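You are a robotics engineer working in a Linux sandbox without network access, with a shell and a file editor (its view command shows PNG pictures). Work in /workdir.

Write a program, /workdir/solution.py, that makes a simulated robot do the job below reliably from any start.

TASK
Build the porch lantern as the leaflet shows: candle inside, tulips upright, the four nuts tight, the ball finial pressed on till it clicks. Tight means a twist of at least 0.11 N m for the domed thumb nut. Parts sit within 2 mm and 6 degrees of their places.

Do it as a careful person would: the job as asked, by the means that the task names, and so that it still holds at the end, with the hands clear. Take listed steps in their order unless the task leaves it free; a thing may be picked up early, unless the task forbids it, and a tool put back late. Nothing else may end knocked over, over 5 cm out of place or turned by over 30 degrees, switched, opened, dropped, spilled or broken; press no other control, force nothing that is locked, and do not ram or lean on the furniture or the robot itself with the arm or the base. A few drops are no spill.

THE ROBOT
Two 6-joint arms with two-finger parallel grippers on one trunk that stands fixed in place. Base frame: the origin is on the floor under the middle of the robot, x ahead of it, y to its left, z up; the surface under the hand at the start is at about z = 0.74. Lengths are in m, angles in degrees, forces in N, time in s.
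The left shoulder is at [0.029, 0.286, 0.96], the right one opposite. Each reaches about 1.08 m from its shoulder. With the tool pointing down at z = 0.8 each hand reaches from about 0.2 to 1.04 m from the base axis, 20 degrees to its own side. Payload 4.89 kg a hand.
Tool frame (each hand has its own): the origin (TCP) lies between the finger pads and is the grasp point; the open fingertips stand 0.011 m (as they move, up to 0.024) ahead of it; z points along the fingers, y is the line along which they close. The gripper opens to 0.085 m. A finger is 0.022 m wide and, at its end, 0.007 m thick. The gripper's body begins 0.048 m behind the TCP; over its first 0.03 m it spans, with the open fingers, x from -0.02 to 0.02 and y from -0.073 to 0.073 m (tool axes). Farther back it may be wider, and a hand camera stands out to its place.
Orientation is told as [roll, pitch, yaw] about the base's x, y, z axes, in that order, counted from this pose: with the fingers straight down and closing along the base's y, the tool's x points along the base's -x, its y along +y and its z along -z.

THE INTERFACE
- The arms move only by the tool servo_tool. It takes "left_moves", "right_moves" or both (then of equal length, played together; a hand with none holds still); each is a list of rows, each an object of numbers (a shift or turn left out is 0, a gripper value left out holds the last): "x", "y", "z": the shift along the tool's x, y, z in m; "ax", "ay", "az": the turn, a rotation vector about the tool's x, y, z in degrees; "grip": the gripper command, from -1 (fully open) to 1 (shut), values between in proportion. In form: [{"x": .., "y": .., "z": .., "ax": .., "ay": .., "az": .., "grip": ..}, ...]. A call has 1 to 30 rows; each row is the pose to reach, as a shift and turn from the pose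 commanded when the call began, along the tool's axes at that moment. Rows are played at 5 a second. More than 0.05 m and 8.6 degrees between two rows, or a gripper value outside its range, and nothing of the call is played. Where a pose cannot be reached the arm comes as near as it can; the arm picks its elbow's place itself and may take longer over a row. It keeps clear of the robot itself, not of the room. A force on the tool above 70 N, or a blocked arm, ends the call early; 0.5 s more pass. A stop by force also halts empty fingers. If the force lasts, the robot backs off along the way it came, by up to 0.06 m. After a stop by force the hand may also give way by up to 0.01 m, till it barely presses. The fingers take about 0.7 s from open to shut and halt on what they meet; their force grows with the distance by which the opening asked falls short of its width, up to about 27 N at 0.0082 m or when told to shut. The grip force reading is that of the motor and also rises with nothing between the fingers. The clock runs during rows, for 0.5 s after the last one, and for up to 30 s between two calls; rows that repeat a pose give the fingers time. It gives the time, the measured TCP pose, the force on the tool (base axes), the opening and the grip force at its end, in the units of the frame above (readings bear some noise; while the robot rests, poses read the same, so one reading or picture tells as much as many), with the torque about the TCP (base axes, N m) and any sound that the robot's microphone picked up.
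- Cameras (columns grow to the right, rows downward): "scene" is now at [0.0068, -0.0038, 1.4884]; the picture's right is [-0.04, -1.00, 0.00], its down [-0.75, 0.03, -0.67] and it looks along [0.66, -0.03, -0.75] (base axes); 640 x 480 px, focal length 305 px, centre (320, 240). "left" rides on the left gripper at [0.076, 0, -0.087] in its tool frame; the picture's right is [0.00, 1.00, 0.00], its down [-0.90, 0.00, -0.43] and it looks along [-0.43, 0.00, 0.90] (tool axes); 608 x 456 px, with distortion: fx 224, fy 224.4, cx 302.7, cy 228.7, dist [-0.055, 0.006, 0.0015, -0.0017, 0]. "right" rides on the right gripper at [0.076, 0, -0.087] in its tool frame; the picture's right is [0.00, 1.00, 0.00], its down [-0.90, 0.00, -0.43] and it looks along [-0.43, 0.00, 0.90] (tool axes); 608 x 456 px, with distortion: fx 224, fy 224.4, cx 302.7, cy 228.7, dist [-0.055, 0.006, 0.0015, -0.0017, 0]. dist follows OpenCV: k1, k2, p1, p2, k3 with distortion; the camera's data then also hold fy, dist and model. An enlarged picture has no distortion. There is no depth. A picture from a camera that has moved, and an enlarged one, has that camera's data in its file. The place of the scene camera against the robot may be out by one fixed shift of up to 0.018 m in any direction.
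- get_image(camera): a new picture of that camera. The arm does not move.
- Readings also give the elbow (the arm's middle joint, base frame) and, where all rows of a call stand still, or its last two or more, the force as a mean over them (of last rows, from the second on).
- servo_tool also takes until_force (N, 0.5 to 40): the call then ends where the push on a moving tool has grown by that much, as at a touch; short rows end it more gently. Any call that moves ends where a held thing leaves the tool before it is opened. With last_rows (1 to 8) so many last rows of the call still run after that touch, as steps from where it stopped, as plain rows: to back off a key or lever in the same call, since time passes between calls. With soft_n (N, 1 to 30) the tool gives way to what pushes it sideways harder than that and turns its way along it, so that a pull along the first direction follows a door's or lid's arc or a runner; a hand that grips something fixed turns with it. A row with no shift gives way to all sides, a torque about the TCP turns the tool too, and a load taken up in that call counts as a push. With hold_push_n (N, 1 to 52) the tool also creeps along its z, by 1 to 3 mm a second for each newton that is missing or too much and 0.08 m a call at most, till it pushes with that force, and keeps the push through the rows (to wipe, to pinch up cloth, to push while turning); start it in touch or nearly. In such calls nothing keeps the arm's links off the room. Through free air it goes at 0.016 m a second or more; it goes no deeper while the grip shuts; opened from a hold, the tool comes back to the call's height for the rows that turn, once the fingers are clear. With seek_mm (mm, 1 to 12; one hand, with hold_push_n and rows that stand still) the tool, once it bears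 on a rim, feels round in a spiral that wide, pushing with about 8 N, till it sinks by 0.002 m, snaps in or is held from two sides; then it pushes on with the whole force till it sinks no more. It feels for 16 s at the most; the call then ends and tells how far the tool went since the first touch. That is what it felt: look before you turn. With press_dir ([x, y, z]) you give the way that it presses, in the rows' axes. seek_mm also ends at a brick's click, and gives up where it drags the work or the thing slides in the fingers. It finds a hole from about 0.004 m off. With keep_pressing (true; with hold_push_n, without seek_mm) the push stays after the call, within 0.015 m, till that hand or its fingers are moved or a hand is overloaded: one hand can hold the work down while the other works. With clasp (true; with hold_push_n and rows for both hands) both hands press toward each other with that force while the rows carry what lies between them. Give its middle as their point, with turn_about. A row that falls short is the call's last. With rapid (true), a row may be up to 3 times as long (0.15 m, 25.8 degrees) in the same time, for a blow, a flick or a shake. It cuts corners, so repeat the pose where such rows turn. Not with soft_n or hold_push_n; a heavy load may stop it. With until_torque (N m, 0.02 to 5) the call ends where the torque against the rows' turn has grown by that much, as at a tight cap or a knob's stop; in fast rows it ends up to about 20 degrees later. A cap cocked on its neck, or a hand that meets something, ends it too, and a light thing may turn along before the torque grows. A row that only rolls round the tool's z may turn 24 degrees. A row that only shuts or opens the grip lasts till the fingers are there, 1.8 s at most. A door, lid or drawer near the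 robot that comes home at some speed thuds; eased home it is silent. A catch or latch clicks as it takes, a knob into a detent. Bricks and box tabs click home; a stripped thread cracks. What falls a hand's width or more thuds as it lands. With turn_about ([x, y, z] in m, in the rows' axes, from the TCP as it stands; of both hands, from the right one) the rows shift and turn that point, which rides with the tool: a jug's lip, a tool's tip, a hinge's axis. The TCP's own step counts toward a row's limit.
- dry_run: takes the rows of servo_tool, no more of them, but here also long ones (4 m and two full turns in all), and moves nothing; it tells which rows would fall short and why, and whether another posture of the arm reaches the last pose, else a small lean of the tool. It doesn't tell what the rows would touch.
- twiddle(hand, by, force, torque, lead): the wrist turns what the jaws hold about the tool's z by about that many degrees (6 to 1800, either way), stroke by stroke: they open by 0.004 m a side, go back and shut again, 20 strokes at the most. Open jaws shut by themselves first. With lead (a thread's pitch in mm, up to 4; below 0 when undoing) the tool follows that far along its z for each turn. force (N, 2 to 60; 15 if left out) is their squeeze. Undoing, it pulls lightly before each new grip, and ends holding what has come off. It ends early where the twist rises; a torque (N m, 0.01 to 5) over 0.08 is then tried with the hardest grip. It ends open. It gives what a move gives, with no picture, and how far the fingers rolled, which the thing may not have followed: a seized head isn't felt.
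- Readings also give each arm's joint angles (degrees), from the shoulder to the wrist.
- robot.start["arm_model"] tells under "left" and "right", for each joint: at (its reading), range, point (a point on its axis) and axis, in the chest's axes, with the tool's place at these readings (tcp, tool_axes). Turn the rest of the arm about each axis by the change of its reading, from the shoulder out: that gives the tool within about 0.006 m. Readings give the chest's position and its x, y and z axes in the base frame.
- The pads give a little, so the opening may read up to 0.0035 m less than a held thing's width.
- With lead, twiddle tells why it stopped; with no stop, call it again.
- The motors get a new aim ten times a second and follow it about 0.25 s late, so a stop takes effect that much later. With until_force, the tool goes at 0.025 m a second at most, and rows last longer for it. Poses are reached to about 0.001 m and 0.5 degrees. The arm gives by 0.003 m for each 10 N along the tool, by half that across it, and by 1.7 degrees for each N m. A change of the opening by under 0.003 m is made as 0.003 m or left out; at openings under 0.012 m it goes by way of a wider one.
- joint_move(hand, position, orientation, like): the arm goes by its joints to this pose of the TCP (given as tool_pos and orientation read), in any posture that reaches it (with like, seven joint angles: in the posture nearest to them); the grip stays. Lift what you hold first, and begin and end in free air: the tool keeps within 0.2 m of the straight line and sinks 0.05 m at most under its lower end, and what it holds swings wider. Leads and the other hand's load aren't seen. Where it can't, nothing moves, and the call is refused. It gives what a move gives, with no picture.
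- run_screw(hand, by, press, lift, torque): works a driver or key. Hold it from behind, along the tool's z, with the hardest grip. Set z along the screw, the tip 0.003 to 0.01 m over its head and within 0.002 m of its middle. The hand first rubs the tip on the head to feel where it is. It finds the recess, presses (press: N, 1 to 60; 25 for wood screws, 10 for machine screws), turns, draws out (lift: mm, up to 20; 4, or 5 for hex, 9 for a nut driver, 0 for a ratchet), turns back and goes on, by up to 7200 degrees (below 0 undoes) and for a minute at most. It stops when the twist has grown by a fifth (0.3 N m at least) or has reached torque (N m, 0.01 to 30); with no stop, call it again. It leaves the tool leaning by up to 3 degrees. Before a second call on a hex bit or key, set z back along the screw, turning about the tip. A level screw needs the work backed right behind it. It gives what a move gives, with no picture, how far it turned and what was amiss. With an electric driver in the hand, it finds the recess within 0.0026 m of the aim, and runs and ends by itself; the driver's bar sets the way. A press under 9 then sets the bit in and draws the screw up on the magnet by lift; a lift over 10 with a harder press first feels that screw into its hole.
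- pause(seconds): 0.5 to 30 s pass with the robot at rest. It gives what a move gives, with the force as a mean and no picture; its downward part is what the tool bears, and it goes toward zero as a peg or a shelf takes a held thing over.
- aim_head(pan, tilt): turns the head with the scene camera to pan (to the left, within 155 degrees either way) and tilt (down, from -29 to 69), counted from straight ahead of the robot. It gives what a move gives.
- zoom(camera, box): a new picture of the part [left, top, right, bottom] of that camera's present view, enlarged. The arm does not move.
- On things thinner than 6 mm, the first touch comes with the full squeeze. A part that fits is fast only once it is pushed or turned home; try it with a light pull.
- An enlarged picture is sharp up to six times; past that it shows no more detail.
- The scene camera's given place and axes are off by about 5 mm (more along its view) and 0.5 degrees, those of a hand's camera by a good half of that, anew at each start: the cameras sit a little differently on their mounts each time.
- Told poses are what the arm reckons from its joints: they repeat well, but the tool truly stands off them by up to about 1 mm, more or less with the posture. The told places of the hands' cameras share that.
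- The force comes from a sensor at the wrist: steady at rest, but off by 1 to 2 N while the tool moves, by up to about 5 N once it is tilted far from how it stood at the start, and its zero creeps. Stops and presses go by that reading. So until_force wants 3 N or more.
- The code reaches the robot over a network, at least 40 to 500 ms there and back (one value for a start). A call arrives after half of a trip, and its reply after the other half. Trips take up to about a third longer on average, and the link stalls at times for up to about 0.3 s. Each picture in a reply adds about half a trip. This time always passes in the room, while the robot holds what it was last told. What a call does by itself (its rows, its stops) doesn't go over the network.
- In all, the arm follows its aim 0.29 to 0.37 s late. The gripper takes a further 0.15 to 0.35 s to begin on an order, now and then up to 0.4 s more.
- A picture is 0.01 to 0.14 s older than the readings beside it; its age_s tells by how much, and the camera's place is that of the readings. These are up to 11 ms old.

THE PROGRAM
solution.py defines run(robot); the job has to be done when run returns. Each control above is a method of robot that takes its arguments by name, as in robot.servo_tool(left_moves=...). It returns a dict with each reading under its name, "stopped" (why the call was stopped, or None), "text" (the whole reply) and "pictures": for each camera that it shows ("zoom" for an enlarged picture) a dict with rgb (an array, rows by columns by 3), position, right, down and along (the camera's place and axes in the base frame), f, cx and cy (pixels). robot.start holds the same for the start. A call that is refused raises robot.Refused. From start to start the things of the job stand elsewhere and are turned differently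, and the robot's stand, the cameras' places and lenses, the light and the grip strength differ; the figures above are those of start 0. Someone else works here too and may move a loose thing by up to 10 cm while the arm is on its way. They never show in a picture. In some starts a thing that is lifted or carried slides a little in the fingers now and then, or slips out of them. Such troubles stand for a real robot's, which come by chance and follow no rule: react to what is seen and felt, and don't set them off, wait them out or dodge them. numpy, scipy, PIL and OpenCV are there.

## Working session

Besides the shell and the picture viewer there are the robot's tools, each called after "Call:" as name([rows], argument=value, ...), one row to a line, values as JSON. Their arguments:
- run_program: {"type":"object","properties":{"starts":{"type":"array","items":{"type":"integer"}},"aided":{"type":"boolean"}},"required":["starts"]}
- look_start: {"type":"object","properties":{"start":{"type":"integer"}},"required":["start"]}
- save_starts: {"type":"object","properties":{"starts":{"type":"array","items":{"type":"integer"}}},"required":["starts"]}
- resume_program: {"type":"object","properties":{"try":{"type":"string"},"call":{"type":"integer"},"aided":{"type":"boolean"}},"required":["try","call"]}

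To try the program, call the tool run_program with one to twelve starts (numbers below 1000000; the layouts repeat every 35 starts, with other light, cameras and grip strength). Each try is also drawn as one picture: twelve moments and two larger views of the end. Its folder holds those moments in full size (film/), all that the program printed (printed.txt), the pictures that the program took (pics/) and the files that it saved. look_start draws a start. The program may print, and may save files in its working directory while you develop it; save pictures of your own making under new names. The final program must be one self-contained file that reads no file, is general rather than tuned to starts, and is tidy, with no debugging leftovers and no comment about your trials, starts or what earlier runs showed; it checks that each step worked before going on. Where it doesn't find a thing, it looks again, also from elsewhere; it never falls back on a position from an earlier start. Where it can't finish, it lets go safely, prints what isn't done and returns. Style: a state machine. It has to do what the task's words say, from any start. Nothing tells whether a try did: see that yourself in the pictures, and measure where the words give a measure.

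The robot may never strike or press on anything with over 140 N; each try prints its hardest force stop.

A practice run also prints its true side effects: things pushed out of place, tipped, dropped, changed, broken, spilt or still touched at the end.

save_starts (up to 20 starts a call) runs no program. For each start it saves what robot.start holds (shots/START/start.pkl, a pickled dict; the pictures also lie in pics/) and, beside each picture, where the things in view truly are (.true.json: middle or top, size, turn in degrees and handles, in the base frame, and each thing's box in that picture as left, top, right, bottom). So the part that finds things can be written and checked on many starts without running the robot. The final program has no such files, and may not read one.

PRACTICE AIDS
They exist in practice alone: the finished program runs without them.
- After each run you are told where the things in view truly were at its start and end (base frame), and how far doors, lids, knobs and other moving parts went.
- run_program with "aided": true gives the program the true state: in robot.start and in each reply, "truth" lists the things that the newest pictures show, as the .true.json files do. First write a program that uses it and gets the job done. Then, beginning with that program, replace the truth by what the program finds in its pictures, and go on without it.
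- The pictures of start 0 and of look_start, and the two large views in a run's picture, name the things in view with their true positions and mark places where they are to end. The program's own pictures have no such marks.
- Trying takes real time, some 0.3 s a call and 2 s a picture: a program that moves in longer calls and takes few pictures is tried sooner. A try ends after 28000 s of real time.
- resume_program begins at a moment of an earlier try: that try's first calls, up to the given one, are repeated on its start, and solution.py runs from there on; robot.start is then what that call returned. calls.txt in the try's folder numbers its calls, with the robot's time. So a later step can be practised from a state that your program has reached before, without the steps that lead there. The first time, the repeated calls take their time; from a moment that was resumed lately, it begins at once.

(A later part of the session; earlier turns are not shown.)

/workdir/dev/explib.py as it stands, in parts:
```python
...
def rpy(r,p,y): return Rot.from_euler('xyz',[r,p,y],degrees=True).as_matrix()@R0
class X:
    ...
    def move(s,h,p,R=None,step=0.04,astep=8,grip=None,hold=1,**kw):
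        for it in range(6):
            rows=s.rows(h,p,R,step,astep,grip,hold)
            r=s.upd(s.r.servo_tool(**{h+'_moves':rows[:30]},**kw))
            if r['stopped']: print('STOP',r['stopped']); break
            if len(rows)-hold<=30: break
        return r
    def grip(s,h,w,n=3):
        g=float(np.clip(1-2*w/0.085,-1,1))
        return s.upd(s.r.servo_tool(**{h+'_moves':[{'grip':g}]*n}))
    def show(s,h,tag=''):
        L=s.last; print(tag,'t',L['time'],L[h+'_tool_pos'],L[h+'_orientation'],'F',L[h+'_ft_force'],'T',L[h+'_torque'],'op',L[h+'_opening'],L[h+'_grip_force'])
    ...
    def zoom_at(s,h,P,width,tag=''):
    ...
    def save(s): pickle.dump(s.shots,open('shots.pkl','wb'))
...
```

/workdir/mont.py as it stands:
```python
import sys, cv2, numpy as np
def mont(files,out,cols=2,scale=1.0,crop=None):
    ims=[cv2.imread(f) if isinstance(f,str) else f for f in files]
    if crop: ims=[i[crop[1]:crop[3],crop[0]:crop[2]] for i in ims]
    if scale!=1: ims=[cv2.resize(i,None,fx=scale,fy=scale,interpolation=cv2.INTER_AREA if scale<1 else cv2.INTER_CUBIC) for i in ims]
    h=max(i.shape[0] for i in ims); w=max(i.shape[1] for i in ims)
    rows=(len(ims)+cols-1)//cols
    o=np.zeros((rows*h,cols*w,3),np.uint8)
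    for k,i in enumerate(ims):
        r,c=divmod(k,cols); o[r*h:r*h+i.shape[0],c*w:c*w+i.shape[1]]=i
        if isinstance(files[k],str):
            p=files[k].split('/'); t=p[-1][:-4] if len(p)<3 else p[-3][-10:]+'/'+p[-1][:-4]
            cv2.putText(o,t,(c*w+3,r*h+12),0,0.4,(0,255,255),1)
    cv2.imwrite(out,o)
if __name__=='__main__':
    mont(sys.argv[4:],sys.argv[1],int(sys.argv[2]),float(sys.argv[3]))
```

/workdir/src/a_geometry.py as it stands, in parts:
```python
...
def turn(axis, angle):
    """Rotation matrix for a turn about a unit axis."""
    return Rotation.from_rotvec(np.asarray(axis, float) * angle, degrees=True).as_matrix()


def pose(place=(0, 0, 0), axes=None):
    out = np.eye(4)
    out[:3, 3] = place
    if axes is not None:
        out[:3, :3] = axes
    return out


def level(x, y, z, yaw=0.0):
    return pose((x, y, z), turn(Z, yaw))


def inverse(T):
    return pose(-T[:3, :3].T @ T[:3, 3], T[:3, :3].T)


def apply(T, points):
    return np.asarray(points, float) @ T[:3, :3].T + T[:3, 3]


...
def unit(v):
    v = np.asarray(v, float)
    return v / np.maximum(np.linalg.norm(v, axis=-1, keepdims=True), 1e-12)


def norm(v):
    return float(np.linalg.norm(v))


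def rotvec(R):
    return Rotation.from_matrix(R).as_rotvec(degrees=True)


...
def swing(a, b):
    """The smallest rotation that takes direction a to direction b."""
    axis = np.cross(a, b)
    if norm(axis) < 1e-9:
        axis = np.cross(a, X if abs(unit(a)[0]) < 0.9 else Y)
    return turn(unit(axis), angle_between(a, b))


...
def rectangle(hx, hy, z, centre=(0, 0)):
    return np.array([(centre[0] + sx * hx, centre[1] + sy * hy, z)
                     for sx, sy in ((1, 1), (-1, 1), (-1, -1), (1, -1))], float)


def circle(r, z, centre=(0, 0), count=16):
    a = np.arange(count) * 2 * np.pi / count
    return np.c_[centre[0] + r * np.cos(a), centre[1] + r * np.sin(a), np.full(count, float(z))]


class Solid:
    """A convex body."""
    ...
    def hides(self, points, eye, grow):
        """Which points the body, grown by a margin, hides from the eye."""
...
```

View /workdir/tmp/a.png

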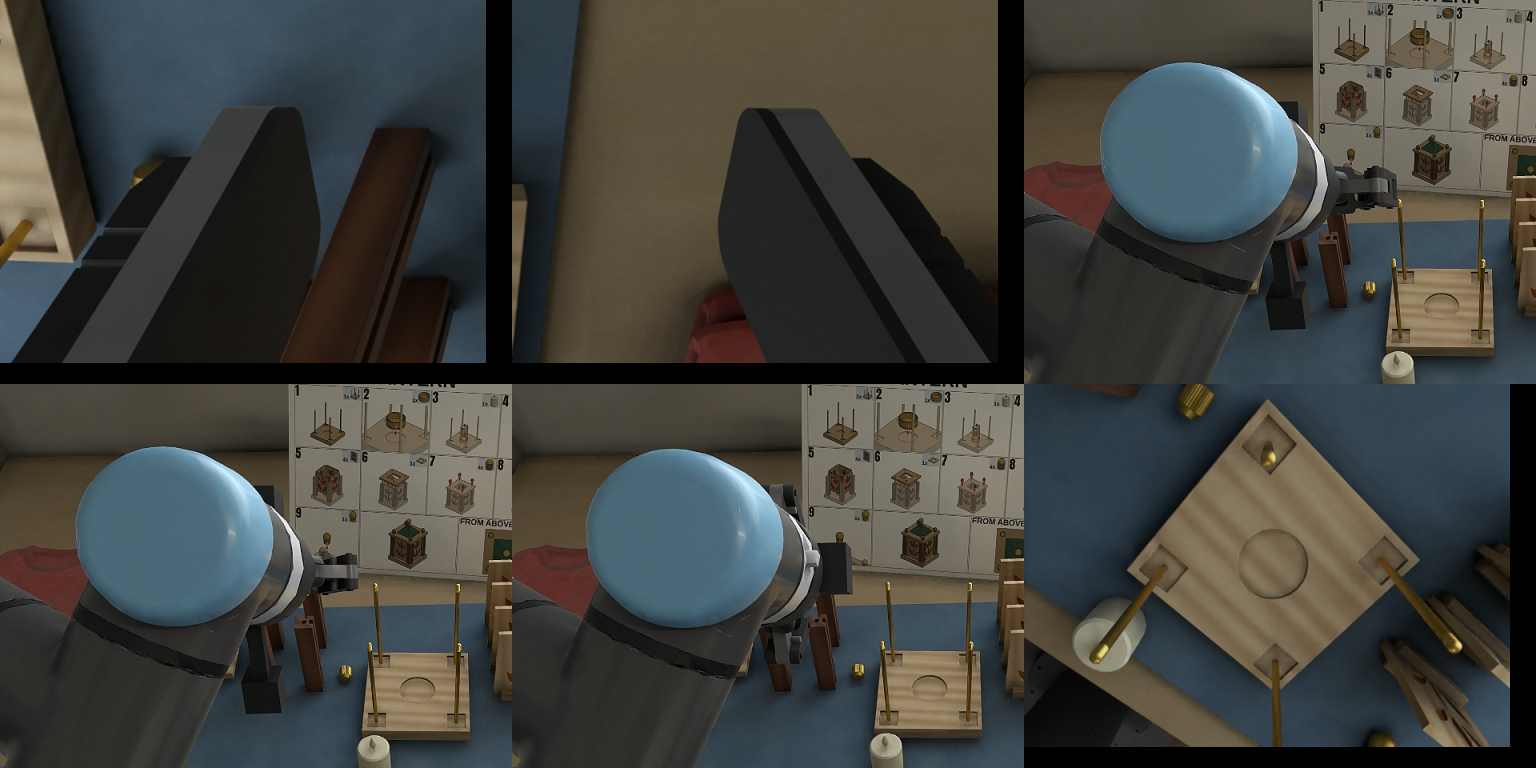

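```bash
cd /workdir; cat > src/0_head.py <<'E'
"""Builds the porch lantern. Lengths are in mm and angles in degrees, except at the robot's interface."""

import itertools
from dataclasses import dataclass, field

import cv2
import numpy as np
from scipy.spatial import ConvexHull
from scipy.spatial.transform import Rotation

E
cat > src/b_shapes.py <<'E'
# ---------------------------------------------------------------- the parts of the kit

class Shape:
    """Edges, outlines and convex bodies of a part; its origin is the middle of its foot, z is up."""

    def __init__(self, name, colour, spin, shade=1.0):
        self.name = name
        self.colour = colour
        self.spin = spin        # the turn about z after which it looks the same; 0 if round
        self.shade = shade      # how much a change of brightness counts as an edge
        self.points, self.tangents = np.zeros((0, 3)), np.zeros((0, 3))
        self.flanks, self.balls, self.solids = [], [], []

    def edge(self, points, tangents):
        self.points = np.r_[self.points, points]
        self.tangents = np.r_[self.tangents, np.broadcast_to(unit(tangents), points.shape)]

    def line(self, a, b, step):
        a, b = np.array(a, float), np.array(b, float)
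        count = max(1, round(norm(b - a) / step))
        self.edge(a + np.outer((np.arange(count) + 0.5) / count, b - a), b - a)

    def loop(self, corners, step):
        for a, b in zip(corners, np.roll(corners, -1, axis=0)):
            self.line(a, b, step)

    def struts(self, lower, upper, step):
        for a, b in zip(lower, upper):
            self.line(a, b, step)

    def ring(self, r, z, count, centre=(0, 0)):
        self.edge(circle(r, z, centre, count), np.cross(Z, circle(1, 0, count=count)))

    def drum(self, r0, z0, r1, z1, count, centre=(0, 0)):
        """A cylinder or cone: a body with `count` samples on each side of its outline."""
        share = (np.arange(count) + 0.5) / max(count, 1)
        for s in share:
            self.flanks.append((*centre, r0 + s * (r1 - r0), z0 + s * (z1 - z0), r1 - r0, z1 - z0))
        self.solids.append(Solid(np.r_[circle(r0, z0, centre), circle(r1, z1, centre)]))

    def ball(self, r, z):
        self.balls.append((r, z))
        rings = [circle(r * np.cos(a), z + r * np.sin(a), count=10) for a in np.radians([-75, -38, 0, 38, 75])]
        self.solids.append(Solid(np.concatenate(rings)))

    def samples(self, eye):
        """Points and tangents on all edges and on the outline as seen from the eye."""
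        points, tangents = [self.points], [self.tangents]
        if self.flanks:
            cx, cy, r, z, dr, dz = np.array(self.flanks).T
            reach = np.maximum(np.hypot(eye[0] - cx, eye[1] - cy), 1e-6)
            cosine = (r + dr / dz * (eye[2] - z)) / reach
            for side in (-1, 1):
                a = np.arctan2(eye[1] - cy, eye[0] - cx) + side * np.arccos(np.clip(cosine, -1, 1))
                seen = np.abs(cosine) < 0.98
                points.append(np.c_[cx + r * np.cos(a), cy + r * np.sin(a), z][seen])
                tangents.append(unit(np.c_[dr * np.cos(a), dr * np.sin(a), dz])[seen])
        for r, z in self.balls:
            ray = eye - z * Z
            axes, ring = swing(Z, ray), circle(1, 0, count=36)
            near = r * r / norm(ray)
            points.append(z * Z + (ring * np.sqrt(r * r - near * near) + near * Z) @ axes.T)
            tangents.append(np.cross(Z, ring) @ axes.T)
        return np.concatenate(points), np.concatenate(tangents)

    @property
    def corners(self):
        return np.concatenate([solid.corners for solid in self.solids])

    @property
    def middle(self):
        return (self.corners.min(axis=0) + self.corners.max(axis=0)) / 2

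    @property
    def radius(self):
        return float(np.linalg.norm(self.corners - self.middle, axis=1).max())


RODS = rectangle(50, 50, 0)[:, :2]
PLATE, RECESS, ROD_TOP = 16.0, 3.0, 158.0
POST_LENGTH, FRAME_THICKNESS = 120.0, 10.0


def make_base():
    s = Shape("base", "wood", 90)
    s.loop(rectangle(67, 67, PLATE), 5)
    s.ring(22.8, PLATE, 28)
    s.solids.append(box((-67, 67), (-67, 67), (0, PLATE)))
    for rod in RODS:
        s.loop(rectangle(11.7, 11.7, PLATE, rod), 8)
        s.drum(2.5, PLATE, 2.5, ROD_TOP - 2, 14, rod)
    return s


def make_holder():
    s = Shape("holder", "brass", 0, shade=0.5)
    s.ring(22, 18, 48)
    s.ring(20.2, 18, 24)
    s.ring(22, 0, 48)
    s.drum(22, 0, 22, 18, 5)
    return s


def make_candle():
    s = Shape("candle", "wax", 0)
    s.ring(19, 0, 40)
    s.ring(19, 44, 40)
    s.drum(19, 0, 19, 44, 12)
    s.drum(3.5, 48, 3, 62, 0)
    return s


def make_post():
    """Its grooves open toward -x and -y."""
    s = Shape("post", "walnut", 360)
    h, g, d = 11.0, 3.1, 6.0
    section = np.array([(h, h), (-h, h), (-h, g), (-d, g), (-d, -g), (-h, -g), (-h, -h),
                        (-g, -h), (-g, -d), (g, -d), (g, -h), (h, -h)])
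    s.loop(np.c_[section, np.full(len(section), POST_LENGTH)], 1.7)
    s.loop(np.c_[section, np.zeros(len(section))], 2.7)
    s.ring(3.2, POST_LENGTH, 12)
    s.struts(rectangle(h, h, 0), rectangle(h, h, POST_LENGTH), 7)
    s.solids.append(box((-h, h), (-h, h), (0, POST_LENGTH)))
    return s


def make_panel():
    """Its faces look along y."""
    s = Shape("panel", "wood", 180)
    s.loop(rectangle(43.5, 2.5, 116), 3)
    s.loop(rectangle(43.5, 2.5, 0), 6)
    s.struts(rectangle(43.5, 2.5, 0), rectangle(43.5, 2.5, 116), 7)
    s.solids.append(box((-43.5, 43.5), (-2.5, 2.5), (0, 116)))
    return s


def make_frame():
    s = Shape("frame", "wood", 90)
    s.loop(rectangle(67, 67, FRAME_THICKNESS), 5)
    s.loop(rectangle(32, 32, FRAME_THICKNESS), 5)
    s.loop(rectangle(67, 67, 0), 10)
    s.loop(rectangle(32, 32, 0), 10)
    for rod in RODS:
        s.ring(3.3, FRAME_THICKNESS, 10, rod)
    for side in ((32, 67), (-67, -32)):
        s.solids += [box(side, (-67, 67), (0, FRAME_THICKNESS)), box((-67, 67), side, (0, FRAME_THICKNESS))]
    return s


def make_nut():
    s = Shape("nut", "brass", 0, shade=0.25)
    s.ring(7.9, 0, 32)
    s.ring(7.9, 16, 16)
    s.ring(5.4, 21, 28)
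    s.drum(7.9, 0, 7.9, 16, 12)
    s.drum(7.4, 16, 5.4, 21, 4)
    return s


def make_roof():
    s = Shape("roof", "green", 90)
    s.loop(rectangle(39, 39, 8), 4)
    s.loop(rectangle(39, 39, 12), 4)
    s.struts(rectangle(39, 39, 12), rectangle(10, 10, 38), 6)
    s.ring(8, 52, 24)
    s.drum(8, 38, 8, 52, 5)
    s.drum(2.4, 52, 2.4, 63, 4)
    s.solids.append(Solid(np.r_[rectangle(39, 39, 8), rectangle(39, 39, 12), rectangle(10, 10, 38)]))
    s.solids.append(box((-31.3, 31.3), (-31.3, 31.3), (0, 8)))
    return s


def make_finial():
    s = Shape("finial", "brass", 0, shade=0.25)
    s.ring(7.5, 0, 32)
    s.ring(7.5, 10, 16)
    s.drum(7.5, 0, 7.5, 10, 8)
    s.ball(9.5, 18)
    return s


BASE, HOLDER, CANDLE, POST, PANEL = make_base(), make_holder(), make_candle(), make_post(), make_panel()
FRAME, NUT, ROOF, FINIAL = make_frame(), make_nut(), make_roof(), make_finial()

E
cat > src/c_vision.py <<'E'
# ---------------------------------------------------------------- pictures and model fitting

def told_pose(picture):
    axes = np.column_stack([picture[k] for k in ("right", "down", "along")])
    return pose(1000 * np.asarray(picture["position"]), Rotation.from_matrix(axes).as_matrix())


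class View:
    """A picture without distortion, with its camera's pose and the bodies that block its sight."""

    def __init__(self, picture, correction=np.eye(4), blockers=()):
        self.told = told_pose(picture)
        self.T = self.told @ correction
        self.f, self.centre = picture["f"], np.array([picture["cx"], picture["cy"]]) - 0.5
        self.rgb = np.ascontiguousarray(picture["rgb"])
        self.size = np.array(self.rgb.shape[1::-1])
        self.blockers = list(blockers)
        self.cache = {}

    @property
    def eye(self):
        return self.T[:3, 3]

    def project(self, points):
        q = (np.asarray(points) - self.eye) @ self.T[:3, :3]
        depth = np.maximum(q[..., 2], 1.0)
        return self.f * q[..., :2] / depth[..., None] + self.centre, depth

    def rays(self, pixels):
        xy = (np.asarray(pixels, float) - self.centre) / self.f
        return unit(np.concatenate([xy, np.ones_like(xy[..., :1])], axis=-1) @ self.T[:3, :3].T)

    def on_plane(self, pixels, z):
        rays = self.rays(pixels)
        return self.eye + rays * ((z - self.eye[2]) / rays[..., 2:])

    def inside(self, pixels, margin=3):
        return ((pixels >= margin) & (pixels < self.size - 1 - margin)).all(axis=-1)

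    def tones(self, blur):
        """Log brightness and two log colour ratios, smoothed."""
        if blur not in self.cache:
            logs = np.log(cv2.GaussianBlur(self.rgb.astype(np.float32), (0, 0), blur) + 14)
            mix = np.array([[1 / 3, 1 / 3, 1 / 3], [1, 0, -1], [-0.7, 1.4, -0.7]], np.float32)
            self.cache[blur] = logs @ mix.T
        return self.cache[blur]

    def hidden(self, points, things):
        """Which points lie behind the given (solids, pose, margin) or the view's own blockers."""
        out = np.zeros(len(points), bool)
        middle = points.mean(axis=0)
        spread = np.linalg.norm(points - middle, axis=1).max()
        for solids, T, grow in list(things) + self.blockers:
            back = inverse(T)
            local, eye, centre = apply(back, points), apply(back, self.eye), apply(back, middle)
            for solid in solids:
                if solid.hides(centre[None], eye, spread + grow + 1)[0]:
                    out |= solid.hides(local, eye, grow)
        return out


def sample(image, pixels):
    flat = pixels.reshape(len(pixels), -1, 2).astype(np.float32)
    out = cv2.remap(image, flat, None, cv2.INTER_LINEAR, borderMode=cv2.BORDER_REPLICATE)
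    return out.reshape(pixels.shape[:-1] + image.shape[2:])


def outline(view, shape, T, others=()):
    """The visible edge samples of a part: points in its frame, pixels and edge normals."""
    local, tangents = shape.samples(apply(inverse(T), view.eye))
    points = apply(T, local)
    pixels, depth = view.project(points)
    along = view.project(points + 0.5 * tangents @ T[:3, :3].T)[0] - pixels
    keep = view.inside(pixels) & (depth > 20) & (np.linalg.norm(along, axis=1) * depth / view.f > 0.12)
    if keep.any():
        keep[keep] = ~view.hidden(points[keep], [(shape.solids, T, -0.15), *others])
    along = unit(along[keep])
    return local[keep], pixels[keep], np.c_[-along[:, 1], along[:, 0]]


@dataclass
class Edges:
    """For each sample of a model: the nearest steps in the picture across its edge."""
    view: View
    local: np.ndarray
    normals: np.ndarray
    places: np.ndarray
    strengths: np.ndarray
    scale: float

    def misses(self, T):
        return self.places - np.sum(self.view.project(apply(T, self.local))[0] * self.normals, axis=1)[:, None]

    def pull(self, T, width):
        """Miss (px) and weight of each sample, its candidate steps weighed by their nearness."""
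        misses = self.misses(T)
        likely = self.strengths * np.exp(-0.5 * (misses / width) ** 2)
        total = likely.sum(axis=1)
        return (likely * misses).sum(axis=1) / (total + 1e-9), total / (total + 0.15)

    def slopes(self, T, pivot):
        """How each miss changes as the part shifts (mm) and turns (degrees) about the pivot."""
        points = apply(T, self.local)
        pixels, depth = self.view.project(points)
        lean = np.sum((pixels - self.view.centre) * self.normals, axis=1)
        push = (np.c_[self.view.f * self.normals, -lean] / depth[:, None]) @ self.view.T[:3, :3].T
        return np.c_[push, np.radians(np.cross(points - pivot, push))]

    def support(self, T):
        width = max(1.3, 0.35 * self.scale)
        return (self.strengths * np.exp(-0.5 * (self.misses(T) / width) ** 2)).max(axis=1)


def find_edges(view, shape, T, reach, others=()):
    local, pixels, normals = outline(view, shape, T, others)
    if len(local) < 6:
        return None
    scale = view.f / float(np.median(view.project(apply(T, local))[1]))
    span = max(5.0, reach * scale)
    stride = max(1.0, span / 24)
    steps = np.arange(-np.ceil(span / stride) - 1, np.ceil(span / stride) + 2) * stride
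    along = np.c_[normals[:, 1], -normals[:, 0]]
    tones = view.tones(1.0 if stride < 1.6 else 2.0)
    lanes = [pixels[:, None] + steps[None, :, None] * normals[:, None] + side * along[:, None]
             for side in (-2.0, 0.0, 2.0)]
    profile = np.mean([sample(tones, lane) for lane in lanes], axis=0) * [shape.shade, 1, 1]
    slope = np.linalg.norm(profile[:, 2:] - profile[:, :-2], axis=2)
    before, peak, after = slope[:, :-2], slope[:, 1:-1], slope[:, 2:]
    offset = 0.5 * (before - after) / np.minimum(before - 2 * peak + after, -1e-6)
    strength = np.where((peak > before) & (peak >= after), peak ** 2 / (peak ** 2 + 0.06 ** 2), 0)
    strength *= np.sqrt(peak / (peak.max(axis=1, keepdims=True) + 1e-6))
    best = np.argsort(-strength, axis=1)[:, :5]
    places = np.take_along_axis(steps[2:-2] + stride * np.clip(offset, -1, 1), best, axis=1)
    places += np.sum(pixels * normals, axis=1)[:, None]
    return Edges(view, local, normals, places, np.take_along_axis(strength, best, axis=1), scale)


def nudged(T, step, pivot):
    R = turn(step[3:], 1.0)
    return pose(pivot + R @ (T[:3, 3] - pivot) + step[:3], R @ T[:3, :3])


@dataclass
class Fit:
    T: np.ndarray
    score: float = 0.0
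    count: int = 0


def fit(views, shape, guess, slack, reach, others=(), pivot=(0, 0, 0)):
    """Moves a part's model from a guessed pose onto the edges in the pictures.

    slack: how far the guess may be off along (mm) and about (degrees) the base's x, y and z.
    reach: how far (mm) to look for edges at first. pivot: the point of the part that slack is about.
    """
    T, edges = guess.copy(), []
    stiffness = np.diag(1 / np.asarray(slack, float) ** 2)
    reaches = [reach]
    while reaches[-1] > 1.0:
        reaches.append(reaches[-1] * 0.5)
    for reach in reaches:
        edges = [e for e in (find_edges(v, shape, T, reach * 1.5, others) for v in views) if e]
        if not edges:
            return Fit(guess)
        for share in (0.7, 0.6, 0.5, 0.4, 0.35):
            centre = apply(T, pivot)
            off = np.r_[centre - apply(guess, pivot), rotvec(T[:3, :3] @ guess[:3, :3].T)]
            A, b = stiffness.copy(), -stiffness @ off
            for e in edges:
                width = max(1.0, share * reach * e.scale)
                miss, weight = e.pull(T, width)
                J = e.slopes(T, centre)
                weight = weight / max(1.5, 0.5 * e.scale, width) ** 2
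                A += J.T @ (J * weight[:, None])
                b += J.T @ (weight * miss)
            T = nudged(T, np.linalg.solve(A, b), centre)
    support = np.concatenate([e.support(T) for e in edges])
    return Fit(T, float(support.mean()), len(support))


def calibrate(views, shape, guess, correction):
    """Finds a camera's mounting error together with a level part's pose from several views of it."""
    T = guess.copy()
    stiffness = np.diag(1 / np.array([30, 30, 30, 0.1, 0.1, 30, 3, 3, 3, 0.4, 0.4, 0.4]) ** 2)
    sightings = []
    for view in views:
        view.T = view.told @ correction
        first = fit([view], shape, guess, (6, 6, 4, 0.5, 0.5, 3), 8)
        if first.score > 0.35:
            sightings.append((find_edges(view, shape, first.T, 1.5), first.T))
    if len(sightings) < max(2, len(views) - 2):
        return None, None
    marks = [(e, e.pull(own, max(1.0, 0.4 * e.scale)), own) for e, own in sightings]
    goals = [np.sum(e.view.project(apply(own, e.local))[0] * e.normals, axis=1) + miss
             for e, (miss, _), own in marks]
    for _ in range(5):
        off = np.r_[np.zeros(3), rotvec(swing(Z, T[:3, 2])), correction[:3, 3], rotvec(correction[:3, :3])]
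        A, b = stiffness.copy(), -stiffness @ off
        for (e, (_, weight), _), goal in zip(marks, goals):
            e.view.T = e.view.told @ correction
            miss = goal - np.sum(e.view.project(apply(T, e.local))[0] * e.normals, axis=1)
            own = -e.slopes(T, e.view.eye)
            J = np.c_[e.slopes(T, T[:3, 3]), own[:, :3] @ e.view.T[:3, :3], own[:, 3:] @ e.view.T[:3, :3]]
            A += J.T @ (J * weight[:, None]) / 4
            b += J.T @ (weight * miss) / 4
        step = np.linalg.solve(A, b)
        T = nudged(T, step[:6], T[:3, 3])
        correction = correction @ pose(step[6:9], turn(step[9:], 1.0))
    for view in views:
        view.T = view.told @ correction
    return correction, T

E
cat > dev/off.py <<'E'
import sys,glob,pickle,os
sys.path.insert(0,'/workdir')
from mont import mont
for _f in sorted(glob.glob('/workdir/src/*.py')): exec(compile(open(_f).read(),_f,'exec'))
np.set_printoptions(precision=2,suppress=True,linewidth=200)
def draw(view,items,scale=1,others=()):
    im=cv2.resize(view.rgb[:,:,::-1],None,fx=scale,fy=scale,interpolation=cv2.INTER_CUBIC).copy()
    for sh,T in items:
        l,px,n=outline(view,sh,T,others)
        for p in px:
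            q=(p+.5)*scale-.5; cv2.circle(im,(int(round(q[0]*16)),int(round(q[1]*16))),14,(255,0,255),-1,cv2.LINE_AA,4)
    return im
def desc(T): return np.r_[T[:3,3],Rotation.from_matrix(T[:3,:3]).as_euler('xyz',degrees=True)]
E
cat > dev/cal1.py <<'E'
from off import *
import time
for run,b in (('005_start0',(615,-6,87)),('005_start2',(388,-53,-19)),('005_start5',(775,46,-76))):
    S=pickle.load(open(f'/workdir/runs/{run}/shots.pkl','rb'))
    for h in('left','right'):
        ss=[s for s in S if s['cam']==h and s['tag'] in('yaw','tilt')]
        V=[View(s['pic']) for s in ss]; g=level(b[0],b[1],749,b[2])
        for name,idx in (('all',range(12)),('yaw',range(8)),('few',[0,2,6,8,9]),('few2',[1,5,8,10]),('few3',[3,7,9,11])):
            t=time.time(); C,T=calibrate([V[i] for i in idx],BASE,g,np.eye(4))
            print(run,h,name,desc(C),desc(T),round(time.time()-t,1))
        C,T=calibrate(V,BASE,g,np.eye(4))
        F=[fit([v],BASE,T,(5,5,5,.02,.02,2),2) for v in V]
        print(np.array([np.r_[(desc(f.T)-desc(T))[[0,1,2,5]],f.score] for f in F]).T)
        if run.endswith('0'): pickle.dump(C,open(f'/workdir/tmp/C0{h}.pkl','wb')); mont([draw(V[i],[(BASE,F[i].T)],1.3) for i in(0,9)],'/workdir/tmp/a.png',2)
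E
cd dev; python3 cal1.py
```

```text
005_start0 left all [-2.19 -5.1   4.34 -0.14 -0.06 -0.12] [616.09  -6.09 755.33  -0.13  -0.05  87.17] 0.8
005_start0 left yaw [-1.76 -3.32 -0.08 -0.21 -0.18  0.08] [616.05  -6.07 760.41  -0.12  -0.05  86.93] 0.4
005_start0 left few [-2.17 -4.93  4.33 -0.11 -0.03 -0.19] [616.13  -6.15 755.36  -0.13  -0.02  87.25] 0.2
005_start0 left few2 [-2.51 -4.98  4.24 -0.1   0.   -0.13] [616.03  -6.13 755.21  -0.11  -0.08  87.24] 0.2
005_start0 left few3 [-2.23 -4.91  4.21 -0.14 -0.06 -0.09] [616.11  -6.1  755.49  -0.1   -0.05  87.13] 0.2
[[-0.11  0.07  0.03  0.18 -0.2  -0.21  0.08  0.03  0.15  0.13  0.28 -0.18]
 [-0.08  0.02 -0.09  0.08 -0.    0.12  0.07  0.01 -0.3  -0.01 -0.28 -0.06]
 [ 0.25 -0.   -0.05 -0.22  0.18  0.41  0.17  0.05 -0.19  0.04 -0.6  -0.02]
 [-0.01 -0.08 -0.06 -0.06 -0.01  0.02 -0.02  0.01 -0.01  0.03  0.01 -0.08]
 [ 0.87  0.88  0.89  0.88  0.87  0.89  0.89  0.89  0.9   0.87  0.86  0.87]]
005_start0 right all [ 0.4  -2.39  2.97 -0.22  0.11  0.15] [614.04  -6.32 754.26  -0.07  -0.    87.04] 0.7
005_start0 right yaw [ 0.28 -1.46  0.47 -0.27  0.15  0.06] [614.04  -6.32 757.22  -0.06  -0.02  87.14] 0.4
005_start0 right few [ 0.33 -2.08  2.8  -0.19  0.15  0.03] [614.07  -6.38 754.45  -0.09   0.    87.16] 0.3
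005_start0 right few2 [ 0.36 -2.03  2.96 -0.14  0.13  0.12] [614.04  -6.32 754.02  -0.02   0.02  87.06] 0.2
005_start0 right few3 [-0.09 -2.18  2.71 -0.2   0.23  0.05] [613.93  -6.27 754.59  -0.07  -0.03  87.18] 0.2
[[-0.18  0.05  0.06  0.03  0.01 -0.06  0.07  0.12 -0.08  0.11  0.29 -0.33]
 [-0.15 -0.09 -0.01  0.2  -0.04 -0.01 -0.04 -0.06 -0.08 -0.08  0.04  0.07]
 [ 0.18  0.04 -0.06  0.37  0.45  0.01  0.02  0.05 -0.25  0.06 -0.44 -0.22]
 [ 0.01  0.05  0.01  0.03  0.01 -0.   -0.02 -0.01 -0.06  0.03  0.06 -0.05]
 [ 0.84  0.85  0.87  0.85  0.85  0.85  0.85  0.85  0.86  0.82  0.79  0.83]]
005_start2 left all [-0.51 -1.86  5.93 -0.01 -0.1   0.1 ] [387.46 -52.38 755.17  -0.11   0.02 -19.32] 0.4
005_start2 left yaw [-0.68  0.59  0.31 -0.06 -0.03 -0.1 ] [387.44 -52.35 761.6   -0.1    0.02 -19.11] 0.2
005_start2 left few [-0.49 -2.06  6.02 -0.03 -0.11  0.12] [387.46 -52.33 755.14  -0.08   0.01 -19.35] 0.1
005_start2 left few2 [-0.44 -1.95  5.68 -0.03 -0.1   0.03] [387.55 -52.4  755.36  -0.08   0.   -19.23] 0.1
005_start2 left few3 [-0.65 -1.67  5.95  0.02 -0.09  0.09] [387.53 -52.43 755.04  -0.11   0.01 -19.34] 0.1
[[ 0.12  0.14 -0.01  0.02 -0.21  0.05 -0.22 -0.07  0.19  0.27  0.17  0.04]
 [ 0.03  0.01  0.29  0.1   0.04  0.13 -0.14 -0.2  -0.13  0.12 -0.46  0.01]
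 [ 0.17  0.25  0.3   0.22  0.12 -0.12  0.09  0.15  0.32 -0.35 -0.58 -0.43]
 [-0.01 -0.01 -0.02 -0.02 -0.02 -0.01 -0.02  0.01 -0.02  0.01  0.01 -0.06]
 [ 0.89  0.9   0.9   0.9   0.9   0.9   0.91  0.9   0.89  0.88  0.88  0.89]]
005_start2 right all [-0.97  1.09 -5.04 -0.24  0.09 -0.2 ] [387.78 -54.27 754.08  -0.09   0.01 -19.4 ] 0.4
005_start2 right yaw [-0.53 -0.95 -1.23 -0.29 -0.04  0.06] [387.75 -54.27 750.07  -0.08   0.02 -19.68] 0.3
005_start2 right few [-1.01  0.97 -5.01 -0.26  0.1  -0.21] [387.79 -54.19 754.16  -0.07  -0.01 -19.39] 0.3
005_start2 right few2 [-0.85  1.31 -5.   -0.21  0.06 -0.19] [387.83 -54.3  754.11  -0.09   0.   -19.44] 0.2
005_start2 right few3 [-1.04  1.13 -5.23 -0.24  0.09 -0.15] [387.76 -54.38 754.14  -0.09   0.01 -19.44] 0.2
[[-0.05  0.01  0.07 -0.04 -0.02 -0.01 -0.11 -0.01  0.1   0.25  0.15  0.09]
 [ 0.22 -0.11 -0.01 -0.13 -0.02  0.06  0.05 -0.11  0.08 -0.02 -0.3   0.14]
 [ 0.07  0.06  0.16  0.09  0.04  0.36  0.05  0.22  0.32 -0.22 -0.64 -0.55]
 [-0.    0.01 -0.01  0.04  0.03  0.    0.   -0.   -0.04  0.03  0.01 -0.02]
 [ 0.89  0.89  0.89  0.9   0.89  0.89  0.89  0.89  0.87  0.86  0.87  0.87]]
005_start5 left all [ 0.62 -2.12 -5.27 -0.04  0.06  0.02] [775.48  44.38 755.82  -0.02  -0.06 -76.22] 0.6
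005_start5 left yaw [ 0.7  -3.23 -3.3  -0.08  0.04  0.06] [775.45  44.38 753.72  -0.04  -0.05 -76.27] 0.2
005_start5 left few [ 0.39 -2.04 -5.46 -0.04  0.11 -0.06] [775.4   44.36 756.1   -0.03  -0.06 -76.15] 0.1
005_start5 left few2 [ 0.5  -2.18 -5.29 -0.05  0.08 -0.07] [775.54  44.35 755.86  -0.01  -0.02 -76.11] 0.1
005_start5 left few3 [ 0.5  -1.98 -5.35 -0.04  0.1   0.02] [775.53  44.46 755.96  -0.01  -0.04 -76.2 ] 0.1
[[-0.2   0.09 -0.05 -0.09  0.12 -0.01 -0.09  0.07 -0.04  0.11  0.18 -0.05]
 [-0.05  0.   -0.06  0.17  0.01 -0.01  0.   -0.05 -0.06  0.04 -0.1  -0.08]
 [ 0.19  0.2   0.04  0.2  -0.22 -0.03  0.02 -0.18  0.05 -0.08 -0.25  0.04]
 [ 0.03 -0.02 -0.04 -0.01  0.03 -0.03 -0.04  0.01  0.01 -0.01  0.04  0.03]
 [ 0.88  0.89  0.89  0.89  0.88  0.89  0.91  0.89  0.91  0.87  0.87  0.87]]
005_start5 right all [0.88 0.39 4.4  0.02 0.1  0.26] [772.98  46.44 755.54  -0.06   0.08 -76.31] 0.5
005_start5 right yaw [ 0.78  1.66  1.27 -0.03  0.11  0.31] [773.    46.44 759.18  -0.05   0.08 -76.36] 0.2
005_start5 right few [ 0.58 -0.2   5.19 -0.    0.18  0.16] [773.09  46.38 754.66  -0.05   0.06 -76.19] 0.1
005_start5 right few2 [1.1  0.38 4.86 0.07 0.07 0.25] [772.91  46.48 754.98  -0.11   0.08 -76.3 ] 0.1
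005_start5 right few3 [ 1.25  0.39  4.16 -0.01  0.01  0.38] [773.01  46.45 755.62  -0.04   0.1  -76.46] 0.1
[[ 0.13  0.01  0.09  0.05  0.1  -0.23 -0.01 -0.04  0.1   0.05  0.03  0.03]
 [ 0.02  0.04 -0.06 -0.09 -0.13  0.15 -0.05 -0.01 -0.21 -0.02  0.04  0.27]
 [ 0.29  0.11  0.1   0.11  0.16  0.01  0.12  0.13  0.57 -0.55 -0.63 -0.02]
 [ 0.02  0.    0.    0.01  0.03  0.01 -0.01  0.01  0.    0.04  0.04 -0.02]
 [ 0.89  0.89  0.9   0.89  0.89  0.89  0.89  0.89  0.9   0.86  0.87  0.88]]
```

View /workdir/tmp/a.png

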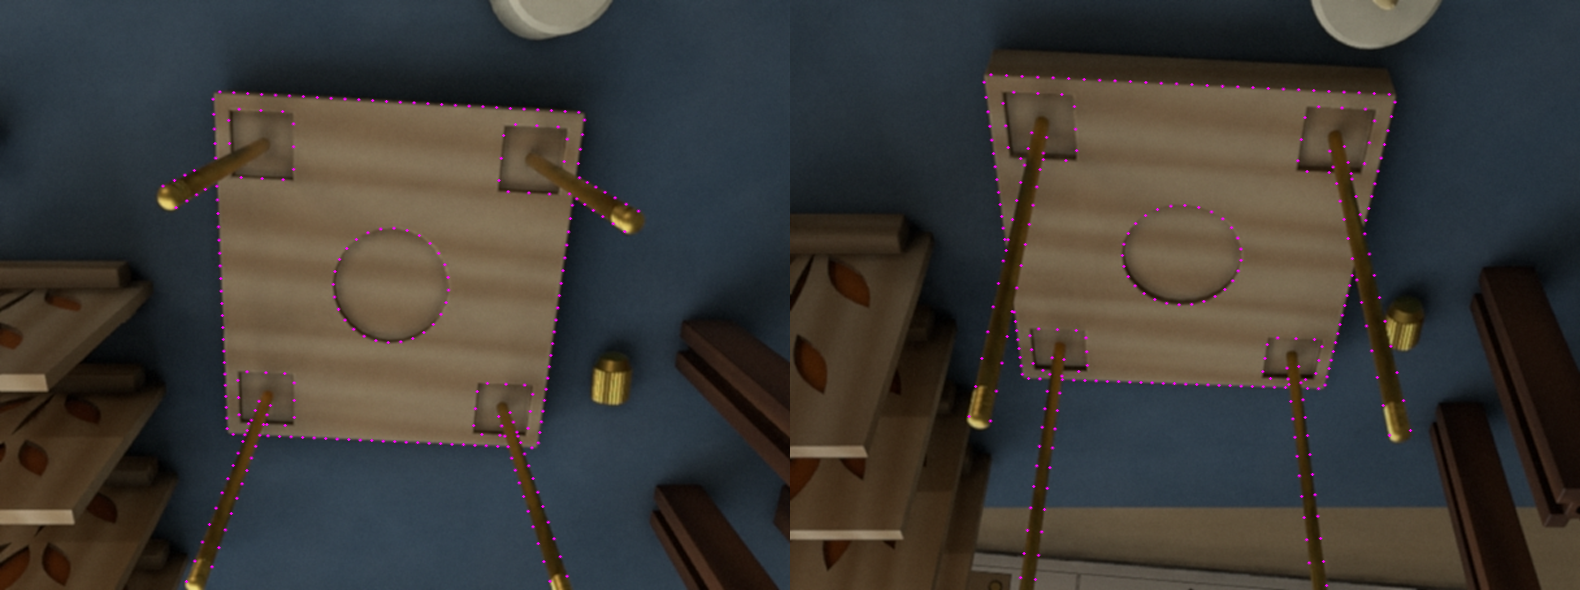

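```bash
cd /workdir; cat > dev/e3.py <<'E'
def run(robot):
    x=X(robot); t0=time.time()
    def views(h,P,dist,width,tag,L,zs=1.02):
        for yaw,pitch in L:
            R=rpy(0,0,yaw)@Rot.from_euler('y',pitch,degrees=True).as_matrix()
            p=np.array(P)-dist*R@np.array([-.4313,0,.9022])-R@np.array([0.076,0,-0.087])
            c,Q=x.pose(h)
            if c[2]<zs-0.005: x.move(h,[c[0],c[1],zs])
            if abs(yaw)>100 or abs(x.last[h+'_orientation'][2])>100: x.move(h,[p[0],p[1],zs],rpy(0,0,0))
            x.move(h,[p[0],p[1],max(zs,p[2])],R); x.move(h,p,R)
            x.zoom_at(h,P,width,tag)
    h='left'
    views(h,[0.615,-0.006,0.81],0.33,0.28,'base',[(0,-35),(-60,-10)],1.05)
    x.zoom_at(h,[0.563,-0.053,0.90],0.05,'tip')
    views(h,[0.645,0.19,0.82],0.25,0.18,'post',[(0,-25),(-80,-25),(-130,0)])
    views(h,[0.72,0.305,0.766],0.24,0.22,'frame',[(0,-30),(-90,-35),(0,20)])
    views(h,[0.578,0.288,0.757],0.17,0.07,'nut',[(61,-15),(-29,-15),(-119,-15),(0,25)],0.95)
    views(h,[0.508,0.048,0.78],0.2,0.12,'candle',[(0,-30),(-80,-20),(0,15)])
    views(h,[0.9,0.05,0.85],0.5,0.7,'leaflet',[(0,-25),(-50,-15)],1.1)
    x.move(h,[0.45,0.45,1.1],rpy(0,0,0))
    h='right'
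    views(h,[0.62,-0.15,0.81],0.26,0.18,'panel',[(0,-30),(50,-20),(85,-10)])
    views(h,[0.634,-0.362,0.78],0.2,0.14,'roof',[(0,-45),(80,-40),(0,10)],0.97)
    views(h,[0.538,-0.294,0.758],0.17,0.08,'holder',[(0,-30),(80,-20),(0,20)],0.95)
    views(h,[0.555,-0.165,0.758],0.18,0.07,'finial',[(0,-10),(80,-15),(30,15)],0.97)
    x.move(h,[0.45,-0.3,1.1])
    x.move(h,[0.45,-0.12,1.0],rpy(0,0,90)@Rot.from_euler('y',-64.5,degrees=True).as_matrix())
    x.move('left',[0.45,0.2,1.02],rpy(0,0,0))
    x.zoom_at(h,[0.45,0.2,1.1],0.4,'hand')
    x.move('left',[0.45,0.2,1.02],rpy(0,0,-90))
    x.zoom_at(h,[0.45,0.2,1.08],0.3,'hand')
    x.grip('left',0.02)
    x.zoom_at(h,[0.45,0.2,1.08],0.3,'hand')
    x.show('left')
    x.save()
E
cat dev/explib.py dev/e3.py > solution.py
```

```text
(no output)
```

Call:
run_program(starts=[0])

```text
start 0: the program ran to its end; ended at 200 s after 128 calls; force stops 0; side effects: none; picture: runs/006_start0/film.png
truly, at the start (base frame, m): lantern base middle [0.615, -0.006, 0.828], turned 87.0 degrees; candle holder middle [0.538, -0.294, 0.758], turned 125.0 degrees; battery candle middle [0.508, 0.048, 0.78], turned -19.0 degrees; grooved corner post middle [0.645, 0.13, 0.809], turned -90.0 degrees; tulip panel middle [0.62, -0.15, 0.807], turned -90.0 degrees; grooved corner post middle [0.725, 0.13, 0.809], turned -90.0 degrees; tulip panel middle [0.665, -0.15, 0.807], turned -90.0 degrees; grooved corner post middle [0.645, 0.19, 0.809], turned 0.0 degrees; tulip panel middle [0.71, -0.15, 0.807], turned -90.0 degrees; grooved corner post middle [0.725, 0.19, 0.809], turned 0.0 degrees; tulip panel middle [0.755, -0.15, 0.807], turned -90.0 degrees; lantern top frame middle [0.72, 0.305, 0.766], turned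 -90.0 degrees; lantern roof middle [0.634, -0.362, 0.78], turned 102.0 degrees; domed thumb nut middle [0.496, -0.214, 0.756], turned -44.0 degrees; domed thumb nut middle [0.657, 0.09, 0.756], turned -88.0 degrees; domed thumb nut middle [0.578, 0.288, 0.756], turned 61.0 degrees
truly, at the end (base frame, m): lantern base middle [0.615, -0.006, 0.828], turned 87.0 degrees; candle holder middle [0.538, -0.294, 0.758], turned 125.0 degrees; battery candle middle [0.508, 0.048, 0.78], turned -19.0 degrees; grooved corner post middle [0.645, 0.13, 0.809], turned -90.0 degrees; tulip panel middle [0.62, -0.15, 0.807], turned -90.0 degrees; grooved corner post middle [0.725, 0.13, 0.809], turned -90.0 degrees; tulip panel middle [0.665, -0.15, 0.807], turned -90.0 degrees; grooved corner post middle [0.645, 0.19, 0.809], turned 0.0 degrees; tulip panel middle [0.71, -0.15, 0.807], turned -90.0 degrees; grooved corner post middle [0.725, 0.19, 0.809], turned 0.0 degrees; tulip panel middle [0.755, -0.15, 0.807], turned -90.0 degrees; lantern top frame middle [0.72, 0.305, 0.766], turned -90.0 degrees; lantern roof middle [0.634, -0.362, 0.78], turned 102.0 degrees; domed thumb nut middle [0.496, -0.214, 0.756], turned -44.0 degrees; domed thumb nut middle [0.657, 0.09, 0.756], turned -88.0 degrees; domed thumb nut middle [0.578, 0.288, 0.756], turned 61.0 degrees
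 t 199.5 [0.4504, 0.1998, 1.0194] [-0.1, -0.1, -89.5] F [0.2, -0.3, 0.0] T [0.03, 0.03, 0.0] op 0.0199 0.1
```

```bash
cd /workdir; python3 - <<'E'
import pickle,cv2
from mont import mont
S=pickle.load(open('runs/006_start0/shots.pkl','rb'))
print([s['tag'] for s in S])
mont([s['pic']['rgb'][:,:,::-1] for s in S],'tmp/a.png',6,0.42)
E
```

```text
['base', 'base', 'tip', 'post', 'post', 'post', 'frame', 'frame', 'frame', 'nut', 'nut', 'nut', 'nut', 'candle', 'candle', 'candle', 'leaflet', 'leaflet', 'panel', 'panel', 'panel', 'roof', 'roof', 'roof', 'holder', 'holder', 'holder', 'finial', 'finial', 'finial', 'hand', 'hand', 'hand']
```

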